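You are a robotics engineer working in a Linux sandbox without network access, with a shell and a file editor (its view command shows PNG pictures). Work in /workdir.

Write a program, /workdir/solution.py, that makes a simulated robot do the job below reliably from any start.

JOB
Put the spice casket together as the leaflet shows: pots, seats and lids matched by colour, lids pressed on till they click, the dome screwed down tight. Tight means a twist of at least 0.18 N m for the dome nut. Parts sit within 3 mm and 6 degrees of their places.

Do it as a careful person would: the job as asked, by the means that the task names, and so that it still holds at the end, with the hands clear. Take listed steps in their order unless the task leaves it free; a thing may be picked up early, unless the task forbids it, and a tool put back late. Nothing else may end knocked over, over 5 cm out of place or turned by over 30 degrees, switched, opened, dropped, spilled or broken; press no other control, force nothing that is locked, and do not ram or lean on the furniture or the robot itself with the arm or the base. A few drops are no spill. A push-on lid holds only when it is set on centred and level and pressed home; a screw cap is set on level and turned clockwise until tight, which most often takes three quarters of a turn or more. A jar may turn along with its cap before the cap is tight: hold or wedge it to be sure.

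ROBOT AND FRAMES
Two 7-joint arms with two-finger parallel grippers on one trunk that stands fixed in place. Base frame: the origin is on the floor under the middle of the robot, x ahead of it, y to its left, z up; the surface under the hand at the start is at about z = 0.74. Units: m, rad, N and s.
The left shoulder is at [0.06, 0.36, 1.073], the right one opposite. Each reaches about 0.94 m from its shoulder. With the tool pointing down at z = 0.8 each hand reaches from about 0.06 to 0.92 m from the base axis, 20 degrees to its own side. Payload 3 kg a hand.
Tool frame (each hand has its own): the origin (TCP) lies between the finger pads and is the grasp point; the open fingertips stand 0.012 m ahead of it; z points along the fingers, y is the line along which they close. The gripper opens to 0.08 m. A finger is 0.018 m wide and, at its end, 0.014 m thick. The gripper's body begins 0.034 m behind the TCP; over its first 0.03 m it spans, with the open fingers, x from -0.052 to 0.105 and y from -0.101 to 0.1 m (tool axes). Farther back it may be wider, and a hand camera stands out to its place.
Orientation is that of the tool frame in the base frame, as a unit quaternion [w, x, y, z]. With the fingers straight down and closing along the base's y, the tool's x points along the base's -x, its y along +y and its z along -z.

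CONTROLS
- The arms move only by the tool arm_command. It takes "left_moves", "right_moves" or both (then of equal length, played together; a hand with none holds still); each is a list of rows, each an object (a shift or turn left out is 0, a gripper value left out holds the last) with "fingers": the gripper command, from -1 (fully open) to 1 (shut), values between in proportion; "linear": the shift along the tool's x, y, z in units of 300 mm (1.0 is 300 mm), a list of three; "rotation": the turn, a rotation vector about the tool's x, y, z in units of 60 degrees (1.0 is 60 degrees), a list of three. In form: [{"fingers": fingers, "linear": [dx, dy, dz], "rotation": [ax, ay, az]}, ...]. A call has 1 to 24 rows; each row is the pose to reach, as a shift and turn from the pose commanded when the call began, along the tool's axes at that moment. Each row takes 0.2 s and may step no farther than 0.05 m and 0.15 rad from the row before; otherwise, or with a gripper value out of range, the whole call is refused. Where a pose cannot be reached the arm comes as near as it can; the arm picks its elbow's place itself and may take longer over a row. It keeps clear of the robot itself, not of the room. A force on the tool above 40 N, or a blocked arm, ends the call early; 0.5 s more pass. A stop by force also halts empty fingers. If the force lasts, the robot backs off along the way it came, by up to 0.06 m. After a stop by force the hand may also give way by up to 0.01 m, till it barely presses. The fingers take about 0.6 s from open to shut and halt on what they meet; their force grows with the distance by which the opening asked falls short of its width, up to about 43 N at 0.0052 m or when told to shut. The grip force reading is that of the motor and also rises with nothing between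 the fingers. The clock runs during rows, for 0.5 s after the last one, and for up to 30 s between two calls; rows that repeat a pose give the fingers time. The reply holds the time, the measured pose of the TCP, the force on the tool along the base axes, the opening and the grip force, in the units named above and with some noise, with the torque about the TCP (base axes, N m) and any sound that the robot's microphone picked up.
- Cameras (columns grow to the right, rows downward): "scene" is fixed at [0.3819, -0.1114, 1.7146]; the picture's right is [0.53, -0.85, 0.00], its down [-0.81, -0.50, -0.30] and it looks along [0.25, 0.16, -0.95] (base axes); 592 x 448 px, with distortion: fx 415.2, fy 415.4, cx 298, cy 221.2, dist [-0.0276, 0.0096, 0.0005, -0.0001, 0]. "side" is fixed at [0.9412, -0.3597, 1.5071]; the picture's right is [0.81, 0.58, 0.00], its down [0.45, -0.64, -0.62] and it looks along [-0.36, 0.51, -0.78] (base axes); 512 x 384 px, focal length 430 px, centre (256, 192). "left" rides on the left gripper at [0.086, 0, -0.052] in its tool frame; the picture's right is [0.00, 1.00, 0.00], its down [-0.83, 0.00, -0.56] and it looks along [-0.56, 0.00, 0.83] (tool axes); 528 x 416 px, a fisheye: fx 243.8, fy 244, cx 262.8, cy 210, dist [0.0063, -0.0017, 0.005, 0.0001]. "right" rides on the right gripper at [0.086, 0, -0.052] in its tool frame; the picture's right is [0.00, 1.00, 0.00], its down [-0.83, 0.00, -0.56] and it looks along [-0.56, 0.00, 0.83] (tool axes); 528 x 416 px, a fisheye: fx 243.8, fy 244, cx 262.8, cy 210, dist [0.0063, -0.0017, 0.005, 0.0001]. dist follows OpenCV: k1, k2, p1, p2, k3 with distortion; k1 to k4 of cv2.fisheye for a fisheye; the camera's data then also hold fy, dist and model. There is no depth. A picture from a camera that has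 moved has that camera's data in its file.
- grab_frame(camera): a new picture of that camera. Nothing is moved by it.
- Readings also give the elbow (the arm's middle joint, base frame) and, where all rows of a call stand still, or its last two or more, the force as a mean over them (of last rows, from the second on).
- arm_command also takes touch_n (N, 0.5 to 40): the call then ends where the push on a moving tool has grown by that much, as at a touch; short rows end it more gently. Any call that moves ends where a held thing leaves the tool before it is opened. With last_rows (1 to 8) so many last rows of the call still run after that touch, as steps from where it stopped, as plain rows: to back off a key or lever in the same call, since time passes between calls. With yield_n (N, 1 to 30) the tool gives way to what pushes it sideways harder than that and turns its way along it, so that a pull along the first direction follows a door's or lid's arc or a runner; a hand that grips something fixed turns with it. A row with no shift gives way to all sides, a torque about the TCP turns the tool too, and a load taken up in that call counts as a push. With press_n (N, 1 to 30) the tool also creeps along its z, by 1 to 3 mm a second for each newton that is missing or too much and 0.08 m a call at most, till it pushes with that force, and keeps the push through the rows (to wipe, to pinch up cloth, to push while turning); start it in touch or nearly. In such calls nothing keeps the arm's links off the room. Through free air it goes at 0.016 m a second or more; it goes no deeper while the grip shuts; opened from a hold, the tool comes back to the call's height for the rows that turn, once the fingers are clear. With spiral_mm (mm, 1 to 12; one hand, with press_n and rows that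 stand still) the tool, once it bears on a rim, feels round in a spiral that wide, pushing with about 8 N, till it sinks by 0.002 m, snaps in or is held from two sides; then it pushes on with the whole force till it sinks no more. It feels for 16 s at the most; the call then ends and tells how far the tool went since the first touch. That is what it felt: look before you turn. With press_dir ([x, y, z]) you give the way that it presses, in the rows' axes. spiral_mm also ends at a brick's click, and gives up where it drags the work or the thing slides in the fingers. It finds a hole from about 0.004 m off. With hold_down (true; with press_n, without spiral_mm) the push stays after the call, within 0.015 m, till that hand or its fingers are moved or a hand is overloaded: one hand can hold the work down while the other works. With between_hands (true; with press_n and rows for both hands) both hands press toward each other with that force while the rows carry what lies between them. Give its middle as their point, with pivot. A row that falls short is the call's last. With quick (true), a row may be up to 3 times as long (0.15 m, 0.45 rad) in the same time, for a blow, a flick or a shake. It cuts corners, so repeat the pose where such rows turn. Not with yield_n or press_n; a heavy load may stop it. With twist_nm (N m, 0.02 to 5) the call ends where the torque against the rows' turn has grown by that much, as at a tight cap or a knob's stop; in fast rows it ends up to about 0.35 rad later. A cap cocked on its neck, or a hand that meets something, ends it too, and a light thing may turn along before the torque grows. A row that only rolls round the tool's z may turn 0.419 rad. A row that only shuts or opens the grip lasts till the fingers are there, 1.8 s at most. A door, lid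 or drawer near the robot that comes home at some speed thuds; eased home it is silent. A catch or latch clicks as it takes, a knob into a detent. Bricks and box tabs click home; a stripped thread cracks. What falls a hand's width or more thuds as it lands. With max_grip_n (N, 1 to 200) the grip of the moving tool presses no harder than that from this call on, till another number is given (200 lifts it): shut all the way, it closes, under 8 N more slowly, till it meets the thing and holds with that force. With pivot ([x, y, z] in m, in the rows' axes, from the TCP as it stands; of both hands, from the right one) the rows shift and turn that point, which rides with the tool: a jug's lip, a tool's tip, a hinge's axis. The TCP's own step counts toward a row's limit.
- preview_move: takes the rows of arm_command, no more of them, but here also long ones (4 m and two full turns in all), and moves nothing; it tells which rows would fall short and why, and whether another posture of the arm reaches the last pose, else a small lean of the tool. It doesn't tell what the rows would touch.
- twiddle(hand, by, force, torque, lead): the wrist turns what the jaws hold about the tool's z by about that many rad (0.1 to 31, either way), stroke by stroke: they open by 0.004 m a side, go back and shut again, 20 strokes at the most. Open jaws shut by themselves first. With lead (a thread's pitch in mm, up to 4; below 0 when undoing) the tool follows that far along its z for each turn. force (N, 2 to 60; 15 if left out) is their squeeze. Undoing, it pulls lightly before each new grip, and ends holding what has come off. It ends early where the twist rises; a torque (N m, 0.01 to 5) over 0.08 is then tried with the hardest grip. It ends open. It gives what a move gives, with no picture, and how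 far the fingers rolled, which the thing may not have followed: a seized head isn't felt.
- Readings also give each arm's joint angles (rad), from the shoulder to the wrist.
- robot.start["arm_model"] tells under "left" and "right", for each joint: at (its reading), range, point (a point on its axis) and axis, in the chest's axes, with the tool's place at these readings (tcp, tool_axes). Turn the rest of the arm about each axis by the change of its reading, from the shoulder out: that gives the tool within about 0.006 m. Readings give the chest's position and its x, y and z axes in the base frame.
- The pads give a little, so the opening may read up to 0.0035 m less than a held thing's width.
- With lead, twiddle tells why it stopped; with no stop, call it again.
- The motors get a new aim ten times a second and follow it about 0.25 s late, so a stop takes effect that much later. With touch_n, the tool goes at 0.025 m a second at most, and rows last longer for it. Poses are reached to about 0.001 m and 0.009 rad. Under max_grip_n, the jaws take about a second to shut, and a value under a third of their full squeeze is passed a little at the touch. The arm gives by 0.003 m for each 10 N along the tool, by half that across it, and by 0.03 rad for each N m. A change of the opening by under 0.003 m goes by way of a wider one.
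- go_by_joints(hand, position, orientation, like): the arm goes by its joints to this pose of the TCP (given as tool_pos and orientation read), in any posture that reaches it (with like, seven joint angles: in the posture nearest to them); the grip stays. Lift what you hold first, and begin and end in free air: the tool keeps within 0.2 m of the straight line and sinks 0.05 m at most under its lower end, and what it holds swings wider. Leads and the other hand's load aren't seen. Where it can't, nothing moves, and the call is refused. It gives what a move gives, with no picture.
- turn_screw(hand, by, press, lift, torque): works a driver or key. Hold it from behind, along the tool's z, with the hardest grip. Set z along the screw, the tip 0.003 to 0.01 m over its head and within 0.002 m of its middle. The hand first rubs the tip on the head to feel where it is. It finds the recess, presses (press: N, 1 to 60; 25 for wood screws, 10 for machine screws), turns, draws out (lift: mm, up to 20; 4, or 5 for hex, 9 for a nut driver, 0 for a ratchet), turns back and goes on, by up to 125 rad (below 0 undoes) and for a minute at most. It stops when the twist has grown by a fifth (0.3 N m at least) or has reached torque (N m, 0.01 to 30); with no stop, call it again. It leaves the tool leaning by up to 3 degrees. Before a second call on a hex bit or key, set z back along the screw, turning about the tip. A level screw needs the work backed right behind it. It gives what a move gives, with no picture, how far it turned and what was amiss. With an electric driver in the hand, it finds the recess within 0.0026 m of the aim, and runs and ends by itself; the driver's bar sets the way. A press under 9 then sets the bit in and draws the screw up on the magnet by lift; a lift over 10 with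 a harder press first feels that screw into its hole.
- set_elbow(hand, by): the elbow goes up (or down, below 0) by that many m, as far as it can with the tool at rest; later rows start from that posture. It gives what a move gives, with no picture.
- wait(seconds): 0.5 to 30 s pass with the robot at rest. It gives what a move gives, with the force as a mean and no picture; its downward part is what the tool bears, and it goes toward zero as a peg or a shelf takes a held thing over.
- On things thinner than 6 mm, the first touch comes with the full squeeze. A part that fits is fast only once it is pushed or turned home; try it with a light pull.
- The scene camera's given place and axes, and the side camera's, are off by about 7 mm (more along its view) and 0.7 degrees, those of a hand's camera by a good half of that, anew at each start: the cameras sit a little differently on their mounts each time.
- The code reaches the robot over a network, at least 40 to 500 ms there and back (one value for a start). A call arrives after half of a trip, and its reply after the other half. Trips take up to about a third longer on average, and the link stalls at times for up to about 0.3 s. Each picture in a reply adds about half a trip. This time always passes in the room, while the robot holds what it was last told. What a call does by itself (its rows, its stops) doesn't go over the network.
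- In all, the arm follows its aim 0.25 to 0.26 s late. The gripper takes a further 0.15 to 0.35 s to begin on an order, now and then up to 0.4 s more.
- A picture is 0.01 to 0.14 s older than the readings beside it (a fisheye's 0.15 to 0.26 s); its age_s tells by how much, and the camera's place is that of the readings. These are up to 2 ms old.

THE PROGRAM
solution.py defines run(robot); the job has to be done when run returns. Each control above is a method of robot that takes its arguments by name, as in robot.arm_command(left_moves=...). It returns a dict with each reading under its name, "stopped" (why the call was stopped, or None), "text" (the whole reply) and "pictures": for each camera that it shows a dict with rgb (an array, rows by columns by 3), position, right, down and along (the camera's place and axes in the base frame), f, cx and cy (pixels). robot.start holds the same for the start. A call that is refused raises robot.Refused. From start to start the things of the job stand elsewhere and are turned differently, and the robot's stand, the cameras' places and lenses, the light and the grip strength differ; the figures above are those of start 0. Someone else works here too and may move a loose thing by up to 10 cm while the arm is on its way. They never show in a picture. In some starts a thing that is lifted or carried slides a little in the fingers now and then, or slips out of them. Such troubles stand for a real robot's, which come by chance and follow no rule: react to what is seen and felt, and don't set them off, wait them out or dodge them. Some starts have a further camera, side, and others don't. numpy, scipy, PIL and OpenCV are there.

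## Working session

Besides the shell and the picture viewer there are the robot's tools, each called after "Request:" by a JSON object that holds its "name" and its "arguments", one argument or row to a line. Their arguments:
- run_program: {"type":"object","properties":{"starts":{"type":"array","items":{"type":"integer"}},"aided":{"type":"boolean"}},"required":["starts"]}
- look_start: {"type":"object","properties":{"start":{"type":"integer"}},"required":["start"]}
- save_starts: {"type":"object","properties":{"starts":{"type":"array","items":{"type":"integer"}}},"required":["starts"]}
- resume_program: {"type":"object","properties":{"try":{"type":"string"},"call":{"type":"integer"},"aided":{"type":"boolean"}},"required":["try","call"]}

Start 0 reads:
clock: 0.0
left_tool_pos: [0.6366, 0.268, 1.0331]
left_orientation: [0.0, 0.0, 1.0, 0.0]
left_force: [-0.4, -0.3, -0.5]
left_ft_torque: [0.04, -0.02, -0.02]
left_width: 0.0799
left_grasp_force: 0.1
left_joint angles: [0.068, 0.143, 0.094, 1.988, -0.016, 1.012, 0.171]
left_elbow: [0.1867, 0.3446, 1.3724]
right_tool_pos: [0.4676, -0.2254, 1.0783]
right_orientation: [0.0, 0.0, 1.0, 0.0]
right_force: [-0.3, 0.1, -0.8]
right_ft_torque: [-0.01, 0.0, -0.02]
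right_width: 0.0801
right_grasp_force: 0.1
right_joint angles: [0.176, -0.367, 0.133, 2.436, 0.054, 1.07, 0.274]
right_elbow: [0.0214, -0.3579, 1.3969]
chest position: [-0.0, 0.0, 1.0731]
chest axes: [[1.0, 0.0004, 0.0], [-0.0004, 1.0, 0.0], [0.0, 0.0, 1.0]]
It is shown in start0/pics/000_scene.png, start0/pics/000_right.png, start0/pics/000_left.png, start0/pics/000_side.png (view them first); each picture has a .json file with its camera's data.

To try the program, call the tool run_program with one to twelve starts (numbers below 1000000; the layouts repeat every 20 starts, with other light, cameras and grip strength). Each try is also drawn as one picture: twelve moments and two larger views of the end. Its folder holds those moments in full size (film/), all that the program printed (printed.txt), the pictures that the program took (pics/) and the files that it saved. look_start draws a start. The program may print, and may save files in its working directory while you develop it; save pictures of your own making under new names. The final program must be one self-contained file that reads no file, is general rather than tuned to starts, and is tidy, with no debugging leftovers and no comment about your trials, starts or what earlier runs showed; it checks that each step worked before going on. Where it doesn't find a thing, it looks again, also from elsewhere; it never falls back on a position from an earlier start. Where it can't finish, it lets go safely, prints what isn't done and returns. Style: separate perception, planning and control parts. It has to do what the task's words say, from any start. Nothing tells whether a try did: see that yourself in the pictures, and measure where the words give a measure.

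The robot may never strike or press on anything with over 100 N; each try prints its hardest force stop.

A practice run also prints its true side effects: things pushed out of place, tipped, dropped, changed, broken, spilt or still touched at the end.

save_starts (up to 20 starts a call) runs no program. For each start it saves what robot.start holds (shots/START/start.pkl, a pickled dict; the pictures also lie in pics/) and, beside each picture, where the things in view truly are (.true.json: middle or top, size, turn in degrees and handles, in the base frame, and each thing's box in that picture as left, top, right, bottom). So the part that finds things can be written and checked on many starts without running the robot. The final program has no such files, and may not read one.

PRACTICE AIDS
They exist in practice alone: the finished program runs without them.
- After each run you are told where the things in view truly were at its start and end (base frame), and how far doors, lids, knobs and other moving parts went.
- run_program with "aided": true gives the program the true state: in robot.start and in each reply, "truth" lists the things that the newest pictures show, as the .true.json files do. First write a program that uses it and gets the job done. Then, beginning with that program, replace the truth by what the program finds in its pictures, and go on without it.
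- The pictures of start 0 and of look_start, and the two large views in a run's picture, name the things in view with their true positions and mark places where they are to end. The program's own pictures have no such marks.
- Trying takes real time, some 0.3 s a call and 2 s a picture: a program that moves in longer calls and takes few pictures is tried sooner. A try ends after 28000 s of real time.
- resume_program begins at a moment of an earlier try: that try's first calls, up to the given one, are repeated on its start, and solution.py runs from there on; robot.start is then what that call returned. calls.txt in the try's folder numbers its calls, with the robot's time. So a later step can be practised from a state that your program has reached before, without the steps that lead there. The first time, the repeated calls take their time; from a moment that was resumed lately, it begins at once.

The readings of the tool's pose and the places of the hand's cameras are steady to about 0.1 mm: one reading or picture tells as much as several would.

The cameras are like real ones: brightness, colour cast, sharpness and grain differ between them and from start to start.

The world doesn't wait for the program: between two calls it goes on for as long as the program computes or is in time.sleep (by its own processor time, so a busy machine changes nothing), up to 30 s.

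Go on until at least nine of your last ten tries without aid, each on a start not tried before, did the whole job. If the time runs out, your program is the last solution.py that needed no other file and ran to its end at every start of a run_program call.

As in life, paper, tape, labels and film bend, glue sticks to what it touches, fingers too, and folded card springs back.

```bash
cd /workdir; ls -laR . | head -50; cat start0/pics/*.json; nproc; python3 -c "import cv2, scipy, numpy; print(cv2.__version__, scipy.__version__, numpy.__version__)"
```

```text
.:
total 16
drwxr-xr-x  4 agent agent 4096 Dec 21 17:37 .
drwxr-xr-x 22 root  root  4096 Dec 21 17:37 ..
drwxr-xr-x  2 agent agent 4096 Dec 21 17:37 pics
drwxr-xr-x  3 agent agent 4096 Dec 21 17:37 start0

./pics:
total 8
drwxr-xr-x 2 agent agent 4096 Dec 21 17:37 .
drwxr-xr-x 4 agent agent 4096 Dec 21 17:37 ..

./start0:
total 12
drwxr-xr-x 3 agent agent 4096 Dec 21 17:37 .
drwxr-xr-x 4 agent agent 4096 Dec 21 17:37 ..
drwxr-xr-x 2 agent agent 4096 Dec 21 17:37 pics

./start0/pics:
total 1396
drwxr-xr-x 2 agent agent   4096 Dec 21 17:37 .
drwxr-xr-x 3 agent agent   4096 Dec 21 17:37 ..
-rw-r--r-- 1 agent agent    268 Jan  1  1970 000_left.json
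-rw-r--r-- 1 agent agent 346266 Jan  1  1970 000_left.png
-rw-r--r-- 1 agent agent    272 Jan  1  1970 000_right.json
-rw-r--r-- 1 agent agent 312096 Jan  1  1970 000_right.png
-rw-r--r-- 1 agent agent    277 Jan  1  1970 000_scene.json
-rw-r--r-- 1 agent agent 385544 Jan  1  1970 000_scene.png
-rw-r--r-- 1 agent agent    196 Jan  1  1970 000_side.json
-rw-r--r-- 1 agent agent 349468 Jan  1  1970 000_side.png
{"position": [0.55, 0.2682, 1.085], "right": [-0.0006, 1.0, -0.0007], "down": [0.8266, 0.0009, 0.5628], "along": [0.5628, -0.0003, -0.8266], "f": 243.8, "cx": 262.8, "cy": 210.0, "fy": 244.0, "dist": [0.0063, -0.0017, 0.005, 0.0001], "model": "fisheye", "age_s": 0.18}{"position": [0.3814, -0.2258, 1.1312], "right": [-0.001, 1.0, -0.0009], "down": [0.8268, 0.0014, 0.5624], "along": [0.5624, -0.0002, -0.8268], "f": 243.8, "cx": 262.8, "cy": 210.0, "fy": 244.0, "dist": [0.0063, -0.0017, 0.005, 0.0001], "model": "fisheye", "age_s": 0.225}{"position": [0.3819, -0.1114, 1.7146], "right": [0.5278, -0.8494, 0.0], "down": [-0.8111, -0.5039, -0.297], "along": [0.2523, 0.1567, -0.9549], "f": 415.2, "cx": 298.0, "cy": 221.2, "fy": 415.4, "dist": [-0.0276, 0.0096, 0.0005, -0.0001, 0], "model": "radial", "age_s": 0.114}{"position": [0.9412, -0.3597, 1.5071], "right": [0.815, 0.5795, 0.0], "down": [0.4532, -0.6373, -0.6233], "along": [-0.3612, 0.5079, -0.782], "f": 430.1, "cx": 256.0, "cy": 192.0, "age_s": 0.063}2
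4.12.0 1.16.1 2.3.5
```

View /workdir/start0/pics/000_scene.png

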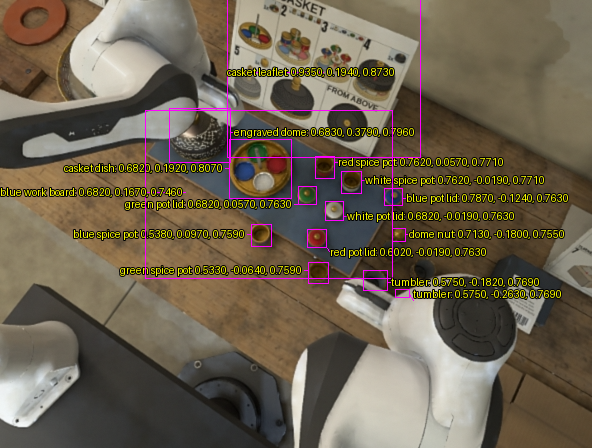

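View /workdir/start0/pics/000_right.png

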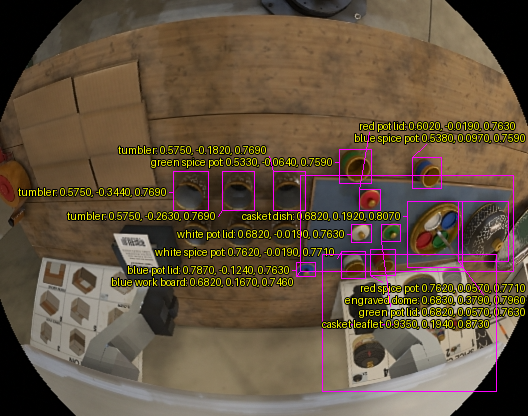

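View /workdir/start0/pics/000_left.png

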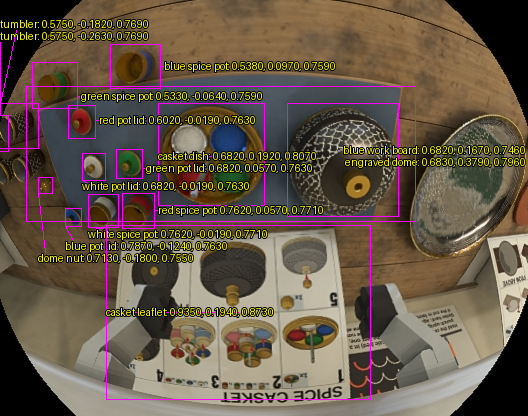

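View /workdir/start0/pics/000_side.png

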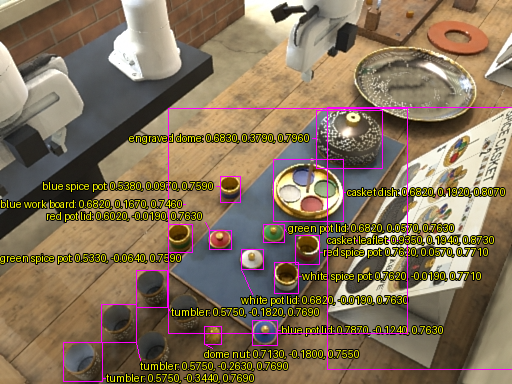

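Request:
{"name": "save_starts", "arguments": {
  "starts": [0,1,2,3,4,5,6,7,8,9,10,11,12,13,14,15,16,17,18,19]
}}

```text
shots/0: start.pkl, pics/000_scene.true.json, pics/000_right.true.json, pics/000_left.true.json, pics/000_side.true.json
shots/1: start.pkl, pics/000_scene.true.json, pics/000_right.true.json, pics/000_left.true.json, pics/000_side.true.json
shots/2: start.pkl, pics/000_scene.true.json, pics/000_right.true.json, pics/000_left.true.json, pics/000_side.true.json
shots/3: start.pkl, pics/000_scene.true.json, pics/000_right.true.json, pics/000_left.true.json, pics/000_side.true.json
shots/4: start.pkl, pics/000_scene.true.json, pics/000_right.true.json, pics/000_left.true.json, pics/000_side.true.json
shots/5: start.pkl, pics/000_scene.true.json, pics/000_right.true.json, pics/000_left.true.json, pics/000_side.true.json
shots/6: start.pkl, pics/000_scene.true.json, pics/000_right.true.json, pics/000_left.true.json, pics/000_side.true.json
shots/7: start.pkl, pics/000_scene.true.json, pics/000_right.true.json, pics/000_left.true.json, pics/000_side.true.json
shots/8: start.pkl, pics/000_scene.true.json, pics/000_right.true.json, pics/000_left.true.json, pics/000_side.true.json
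shots/9: start.pkl, pics/000_scene.true.json, pics/000_right.true.json, pics/000_left.true.json, pics/000_side.true.json
shots/10: start.pkl, pics/000_scene.true.json, pics/000_right.true.json, pics/000_left.true.json, pics/000_side.true.json
shots/11: start.pkl, pics/000_scene.true.json, pics/000_right.true.json, pics/000_left.true.json, pics/000_side.true.json
shots/12: start.pkl, pics/000_scene.true.json, pics/000_right.true.json, pics/000_left.true.json, pics/000_side.true.json
shots/13: start.pkl, pics/000_scene.true.json, pics/000_right.true.json, pics/000_left.true.json, pics/000_side.true.json
shots/14: start.pkl, pics/000_scene.true.json, pics/000_right.true.json, pics/000_left.true.json, pics/000_side.true.json
shots/15: start.pkl, pics/000_scene.true.json, pics/000_right.true.json, pics/000_left.true.json, pics/000_side.true.json
shots/16: start.pkl, pics/000_scene.true.json, pics/000_right.true.json, pics/000_left.true.json, pics/000_side.true.json
shots/17: start.pkl, pics/000_scene.true.json, pics/000_right.true.json, pics/000_left.true.json, pics/000_side.true.json
shots/18: start.pkl, pics/000_scene.true.json, pics/000_right.true.json, pics/000_left.true.json, pics/000_side.true.json
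shots/19: start.pkl, pics/000_scene.true.json, pics/000_right.true.json, pics/000_left.true.json, pics/000_side.true.json
```

```bash
cd /workdir; ls -la shots/0 shots/0/pics; python3 -c "
import json
for c in ['scene','left']:
    d=json.load(open(f'shots/0/pics/000_{c}.true.json'))
    print(type(d))
    for t in (d if isinstance(d,list) else d.items()): print(t)
import pickle
s=pickle.load(open('shots/0/start.pkl','rb'))
for k,v in s.items():
    if k!='pictures': print(k,':',v)
for k,v in s['pictures'].items(): print(k,{a:(b if a!='rgb' else b.shape) for a,b in v.items()})
"
```

```text
shots/0:
total 2660
drwxr-xr-x  3 agent agent    4096 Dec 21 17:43 .
drwxr-xr-x 22 agent agent    4096 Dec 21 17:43 ..
drwxr-xr-x  2 agent agent    4096 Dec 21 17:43 pics
-rw-r--r--  1 agent agent 2708721 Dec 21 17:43 start.pkl

shots/0/pics:
total 1348
drwxr-xr-x 2 agent agent   4096 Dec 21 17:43 .
drwxr-xr-x 3 agent agent   4096 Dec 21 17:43 ..
-rw-r--r-- 1 agent agent    268 Jan  1  1970 000_left.json
-rw-r--r-- 1 agent agent 331265 Jan  1  1970 000_left.png
-rw-r--r-- 1 agent agent   2750 Jan  1  1970 000_left.true.json
-rw-r--r-- 1 agent agent    272 Jan  1  1970 000_right.json
-rw-r--r-- 1 agent agent 299173 Jan  1  1970 000_right.png
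-rw-r--r-- 1 agent agent   2769 Jan  1  1970 000_right.true.json
-rw-r--r-- 1 agent agent    277 Jan  1  1970 000_scene.json
-rw-r--r-- 1 agent agent 372501 Jan  1  1970 000_scene.png
-rw-r--r-- 1 agent agent   2768 Jan  1  1970 000_scene.true.json
-rw-r--r-- 1 agent agent    196 Jan  1  1970 000_side.json
-rw-r--r-- 1 agent agent 329367 Jan  1  1970 000_side.png
-rw-r--r-- 1 agent agent   2797 Jan  1  1970 000_side.true.json
<class 'dict'>
('time_s', 0.0)
('things', [{'name': 'casket dish', 'centre': [0.682, 0.192, 0.807], 'size': [0.154, 0.154, 0.11], 'yaw': -90.0, 'tilt': 0, 'foot_top_z': [0.752, 0.862], 'box': [229, 139, 291, 198]}, {'name': 'red spice pot', 'centre': [0.762, 0.057, 0.771], 'size': [0.044, 0.044, 0.038], 'yaw': -90.0, 'tilt': 0, 'foot_top_z': [0.752, 0.79], 'box': [315, 156, 334, 178]}, {'name': 'green spice pot', 'centre': [0.533, -0.064, 0.759], 'size': [0.044, 0.044, 0.038], 'yaw': -45.0, 'tilt': 0, 'foot_top_z': [0.74, 0.778], 'box': [308, 262, 328, 283]}, {'name': 'blue spice pot', 'centre': [0.538, 0.097, 0.759], 'size': [0.044, 0.044, 0.038], 'yaw': -157.0, 'tilt': 0, 'foot_top_z': [0.74, 0.778], 'box': [251, 224, 271, 246]}, {'name': 'white spice pot', 'centre': [0.762, -0.019, 0.771], 'size': [0.044, 0.044, 0.038], 'yaw': -90.0, 'tilt': 0, 'foot_top_z': [0.752, 0.79], 'box': [341, 171, 361, 193]}, {'name': 'engraved dome', 'centre': [0.683, 0.379, 0.796], 'size': [0.152, 0.152, 0.089], 'yaw': -90.0, 'tilt': 0, 'foot_top_z': [0.752, 0.841], 'box': [169, 108, 230, 162]}, {'name': 'red pot lid', 'centre': [0.602, -0.019, 0.763], 'size': [0.044, 0.044, 0.023], 'yaw': -90.0, 'tilt': 0, 'foot_top_z': [0.752, 0.775], 'box': [307, 229, 326, 247]}, {'name': 'green pot lid', 'centre': [0.682, 0.057, 0.763], 'size': [0.044, 0.044, 0.023], 'yaw': -90.0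, 'tilt': 0, 'foot_top_z': [0.752, 0.775], 'box': [298, 186, 316, 204]}, {'name': 'blue pot lid', 'centre': [0.787, -0.124, 0.763], 'size': [0.044, 0.044, 0.023], 'yaw': 96.0, 'tilt': 0, 'foot_top_z': [0.752, 0.775], 'box': [384, 188, 402, 205]}, {'name': 'white pot lid', 'centre': [0.682, -0.019, 0.763], 'size': [0.044, 0.044, 0.023], 'yaw': -90.0, 'tilt': 0, 'foot_top_z': [0.752, 0.775], 'box': [325, 201, 343, 220]}, {'name': 'dome nut', 'centre': [0.713, -0.18, 0.755], 'size': [0.028, 0.028, 0.03], 'yaw': -70.0, 'tilt': 0, 'foot_top_z': [0.74, 0.77], 'box': [392, 228, 405, 241]}, {'name': 'blue work board', 'centre': [0.682, 0.167, 0.746], 'size': [0.6, 0.24, 0.012], 'yaw': -90.0, 'tilt': 0, 'foot_top_z': [0.74, 0.752], 'box': [145, 110, 392, 278]}, {'name': 'tumbler', 'centre': [0.575, -0.263, 0.769], 'size': [0.049, 0.047, 0.058], 'yaw': -90.0, 'tilt': 0, 'foot_top_z': [0.74, 0.798], 'box': [395, 289, 409, 297]}, {'name': 'tumbler', 'centre': [0.575, -0.182, 0.769], 'size': [0.049, 0.047, 0.058], 'yaw': -90.0, 'tilt': 0, 'foot_top_z': [0.74, 0.798], 'box': [363, 270, 387, 290]}, {'name': 'tumbler', 'centre': [0.575, -0.344, 0.769], 'size': [0.049, 0.047, 0.058], 'yaw': -90.0, 'tilt': 0, 'foot_top_z': [0.74, 0.798]}, {'name': 'casket leaflet', 'centre': [0.935, 0.194, 0.873], 'size': [0.42, 0.193, 0.265], 'yaw': -85.0, 'tilt': 0, 'foot_top_z': [0.74, 1.005], 'box': [227, -9, 420, 157]}])
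<class 'dict'>
('time_s', 0.0)
('things', [{'name': 'casket dish', 'centre': [0.682, 0.192, 0.807], 'size': [0.154, 0.154, 0.11], 'yaw': -90.0, 'tilt': 0, 'foot_top_z': [0.752, 0.862], 'box': [158, 103, 264, 205]}, {'name': 'red spice pot', 'centre': [0.762, 0.057, 0.771], 'size': [0.044, 0.044, 0.038], 'yaw': -90.0, 'tilt': 0, 'foot_top_z': [0.752, 0.79], 'box': [122, 193, 154, 228]}, {'name': 'green spice pot', 'centre': [0.533, -0.064, 0.759], 'size': [0.044, 0.044, 0.038], 'yaw': -45.0, 'tilt': 0, 'foot_top_z': [0.74, 0.778], 'box': [32, 62, 77, 108]}, {'name': 'blue spice pot', 'centre': [0.538, 0.097, 0.759], 'size': [0.044, 0.044, 0.038], 'yaw': -157.0, 'tilt': 0, 'foot_top_z': [0.74, 0.778], 'box': [110, 44, 160, 88]}, {'name': 'white spice pot', 'centre': [0.762, -0.019, 0.771], 'size': [0.044, 0.044, 0.038], 'yaw': -90.0, 'tilt': 0, 'foot_top_z': [0.752, 0.79], 'box': [88, 194, 118, 227]}, {'name': 'engraved dome', 'centre': [0.683, 0.379, 0.796], 'size': [0.152, 0.152, 0.089], 'yaw': -90.0, 'tilt': 0, 'foot_top_z': [0.752, 0.841], 'box': [287, 103, 398, 216]}, {'name': 'red pot lid', 'centre': [0.602, -0.019, 0.763], 'size': [0.044, 0.044, 0.023], 'yaw': -90.0, 'tilt': 0, 'foot_top_z': [0.752, 0.775], 'box': [68, 105, 95, 138]}, {'name': 'green pot lid', 'centre': [0.682, 0.057, 0.763], 'size': [0.044, 0.044, 0.023], 'yaw': -90.0, 'tilt': 0, 'foot_top_z': [0.752, 0.775], 'box': [116, 149, 142, 178]}, {'name': 'blue pot lid', 'centre': [0.787, -0.124, 0.763], 'size': [0.044, 0.044, 0.023], 'yaw': 96.0, 'tilt': 0, 'foot_top_z': [0.752, 0.775], 'box': [65, 208, 81, 226]}, {'name': 'white pot lid', 'centre': [0.682, -0.019, 0.763], 'size': [0.044, 0.044, 0.023], 'yaw': -90.0, 'tilt': 0, 'foot_top_z': [0.752, 0.775], 'box': [82, 153, 105, 180]}, {'name': 'dome nut',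 'centre': [0.713, -0.18, 0.755], 'size': [0.028, 0.028, 0.03], 'yaw': -70.0, 'tilt': 0, 'foot_top_z': [0.74, 0.77], 'box': [38, 177, 52, 193]}, {'name': 'blue work board', 'centre': [0.682, 0.167, 0.746], 'size': [0.6, 0.24, 0.012], 'yaw': -90.0, 'tilt': 0, 'foot_top_z': [0.74, 0.752], 'box': [26, 86, 415, 221]}, {'name': 'tumbler', 'centre': [0.575, -0.263, 0.769], 'size': [0.049, 0.047, 0.058], 'yaw': -90.0, 'tilt': 0, 'foot_top_z': [0.74, 0.798], 'box': [-14, 115, 8, 151]}, {'name': 'tumbler', 'centre': [0.575, -0.182, 0.769], 'size': [0.049, 0.047, 0.058], 'yaw': -90.0, 'tilt': 0, 'foot_top_z': [0.74, 0.798], 'box': [-5, 103, 38, 148]}, {'name': 'tumbler', 'centre': [0.575, -0.344, 0.769], 'size': [0.049, 0.047, 0.058], 'yaw': -90.0, 'tilt': 0, 'foot_top_z': [0.74, 0.798]}, {'name': 'casket leaflet', 'centre': [0.935, 0.194, 0.873], 'size': [0.42, 0.193, 0.265], 'yaw': -85.0, 'tilt': 0, 'foot_top_z': [0.74, 1.005], 'box': [106, 225, 370, 399]}])
stopped : None
text : clock: 0.0
left_tool_pos: [0.6366, 0.268, 1.0331]
left_orientation: [0.0, 0.0, 1.0, 0.0]
left_force: [-0.4, -0.3, -0.5]
left_ft_torque: [0.04, -0.02, -0.02]
left_width: 0.0799
left_grasp_force: 0.1
left_joint angles: [0.068, 0.143, 0.094, 1.988, -0.016, 1.012, 0.171]
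left_elbow: [0.1867, 0.3446, 1.3724]
right_tool_pos: [0.4676, -0.2254, 1.0783]
right_orientation: [0.0, 0.0, 1.0, 0.0]
right_force: [-0.3, 0.1, -0.8]
right_ft_torque: [-0.01, 0.0, -0.02]
right_width: 0.0801
right_grasp_force: 0.1
right_joint angles: [0.176, -0.367, 0.133, 2.436, 0.054, 1.07, 0.274]
right_elbow: [0.0214, -0.3579, 1.3969]
chest position: [-0.0, 0.0, 1.0731]
chest axes: [[1.0, 0.0004, 0.0], [-0.0004, 1.0, 0.0], [0.0, 0.0, 1.0]]
clock : 0.0
left_tool_pos : [0.6366, 0.268, 1.0331]
left_orientation : [0.0, 0.0, 1.0, 0.0]
left_force : [-0.4, -0.3, -0.5]
left_ft_torque : [0.04, -0.02, -0.02]
left_width : 0.0799
left_grasp_force : 0.1
left_joint angles : [0.068, 0.143, 0.094, 1.988, -0.016, 1.012, 0.171]
left_elbow : [0.1867, 0.3446, 1.3724]
right_tool_pos : [0.4676, -0.2254, 1.0783]
right_orientation : [0.0, 0.0, 1.0, 0.0]
right_force : [-0.3, 0.1, -0.8]
right_ft_torque : [-0.01, 0.0, -0.02]
right_width : 0.0801
right_grasp_force : 0.1
right_joint angles : [0.176, -0.367, 0.133, 2.436, 0.054, 1.07, 0.274]
right_elbow : [0.0214, -0.3579, 1.3969]
chest position : [-0.0, 0.0, 1.0731]
chest axes : [[1.0, 0.0004, 0.0], [-0.0004, 1.0, 0.0], [0.0, 0.0, 1.0]]
arm_model : {'left': {'at': [0.06807, 0.14329, 0.09425, 1.98723, -0.01588, 1.01159, 0.17017], 'range': [[-2.86234, 2.86234], [-1.72788, 1.72788], [-2.86234, 2.86234], [0.10472, 3.03687], [-2.86234, 2.86234], [-0.57596, 3.12414], [-3.64774, 2.07694]], 'point': [[0.06, 0.36, 0.0], [0.06, 0.36, 0.0], [0.105, 0.3569, 0.3128], [0.1856, 0.3437, 0.301], [0.5498, 0.2825, 0.1673], [0.5498, 0.2825, 0.1673], [0.6366, 0.2677, 0.0603]], 'axis': [[0.0, 0.0, -1.0], [0.0681, 0.9977, 0.0], [-0.1425, 0.0097, -0.9898], [0.1606, 0.9869, -0.0134], [-0.8356, 0.1432, 0.5304], [0.1689, 0.9856, 0.0], [-0.0001, 0.0, 1.0]], 'slides': [False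, False, False, False, False, False, False], 'tcp': [0.6366, 0.2677, -0.0397], 'tool_axes': [[-1.0, -0.0004, -0.0001], [-0.0004, 1.0, 0.0], [0.0001, 0.0, -1.0]]}, 'right': {'at': [0.17715, -0.36704, 0.13212, 2.43613, 0.05393, 1.07041, 0.27437], 'range': [[-2.86234, 2.86234], [-1.72788, 1.72788], [-2.86234, 2.86234], [0.10472, 3.03687], [-2.86234, 2.86234], [-0.57596, 3.12414], [-3.64774, 2.07694]], 'point': [[0.06, -0.36, 0.0], [0.06, -0.36, 0.0], [-0.0516, -0.38, 0.2949], [0.0216, -0.3558, 0.3243], [0.3827, -0.2495, 0.2123], [0.3827, -0.2495, 0.2123], [0.4674, -0.2256, 0.1053]], 'axis': [[0.0, 0.0, 1.0], [-0.1761, 0.9844, 0.0], [-0.3533, -0.0632, 0.9334], [-0.2957, 0.9541, -0.0473], [0.8445, 0.2379, -0.4799], [-0.2712, 0.9625, 0.0], [-0.0002, -0.0001, -1.0]], 'slides': [False, False, False, False, False, False, False], 'tcp': [0.4674, -0.2256, 0.0053], 'tool_axes': [[-1.0, -0.0004, 0.0002], [-0.0004, 1.0, -0.0001], [-0.0002, -0.0001, -1.0]]}}
scene {'position': array([ 0.3819, -0.1114,  1.7146]), 'right': array([ 0.5278, -0.8494,  0.    ]), 'down': array([-0.8111, -0.5039, -0.297 ]), 'along': array([ 0.2523,  0.1567, -0.9549]), 'f': 415.2, 'cx': 298.0, 'cy': 221.2, 'fy': 415.4, 'dist': array([-0.0276,  0.0096,  0.0005, -0.0001,  0.    ]), 'model': 'radial', 'age_s': 0.114, 'rgb': (448, 592, 3)}
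right {'position': array([ 0.3814, -0.2258,  1.1312]), 'right': array([-1.e-03,  1.e+00, -9.e-04]), 'down': array([0.8268, 0.0014, 0.5624]), 'along': array([ 5.624e-01, -2.000e-04, -8.268e-01]), 'f': 243.8, 'cx': 262.8, 'cy': 210.0, 'fy': 244.0, 'dist': array([ 0.0063, -0.0017,  0.005 ,  0.0001]), 'model': 'fisheye', 'age_s': 0.225, 'rgb': (416, 528, 3)}
left {'position': array([0.55  , 0.2682, 1.085 ]), 'right': array([-6.e-04,  1.e+00, -7.e-04]), 'down': array([0.8266, 0.0009, 0.5628]), 'along': array([ 5.628e-01, -3.000e-04, -8.266e-01]), 'f': 243.8, 'cx': 262.8, 'cy': 210.0, 'fy': 244.0, 'dist': array([ 0.0063, -0.0017,  0.005 ,  0.0001]), 'model': 'fisheye', 'age_s': 0.18, 'rgb': (416, 528, 3)}
side {'position': array([ 0.9412, -0.3597,  1.5071]), 'right': array([0.815 , 0.5795, 0.    ]), 'down': array([ 0.4532, -0.6373, -0.6233]), 'along': array([-0.3612,  0.5079, -0.782 ]), 'f': 430.1, 'cx': 256.0, 'cy': 192.0, 'age_s': 0.063, 'rgb': (384, 512, 3)}
```

```bash
cd /workdir; mkdir -p v; python3 -c "
import cv2, numpy as np
for c in ['scene','side','left','right']:
  for k in range(0,20,10):
    ims=[]
    for s in range(k,k+10):
        im=cv2.imread(f'shots/{s}/pics/000_{c}.png')
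        im=cv2.resize(im,(500,380),interpolation=cv2.INTER_AREA)
        cv2.putText(im,str(s),(5,25),0,0.9,(0,255,255),2)
        ims.append(im)
    ims+= [np.zeros_like(im)]*2
    cv2.imwrite(f'v/m_{c}_{k}.png',np.vstack([np.hstack(ims[i:i+4]) for i in range(0,12,4)]))
im=cv2.imread('shots/0/pics/000_left.png')
cv2.imwrite('v/a.png',cv2.resize(im[::-1,::-1],None,fx=3,fy=3,interpolation=cv2.INTER_CUBIC))
"
```

```text
(no output)
```

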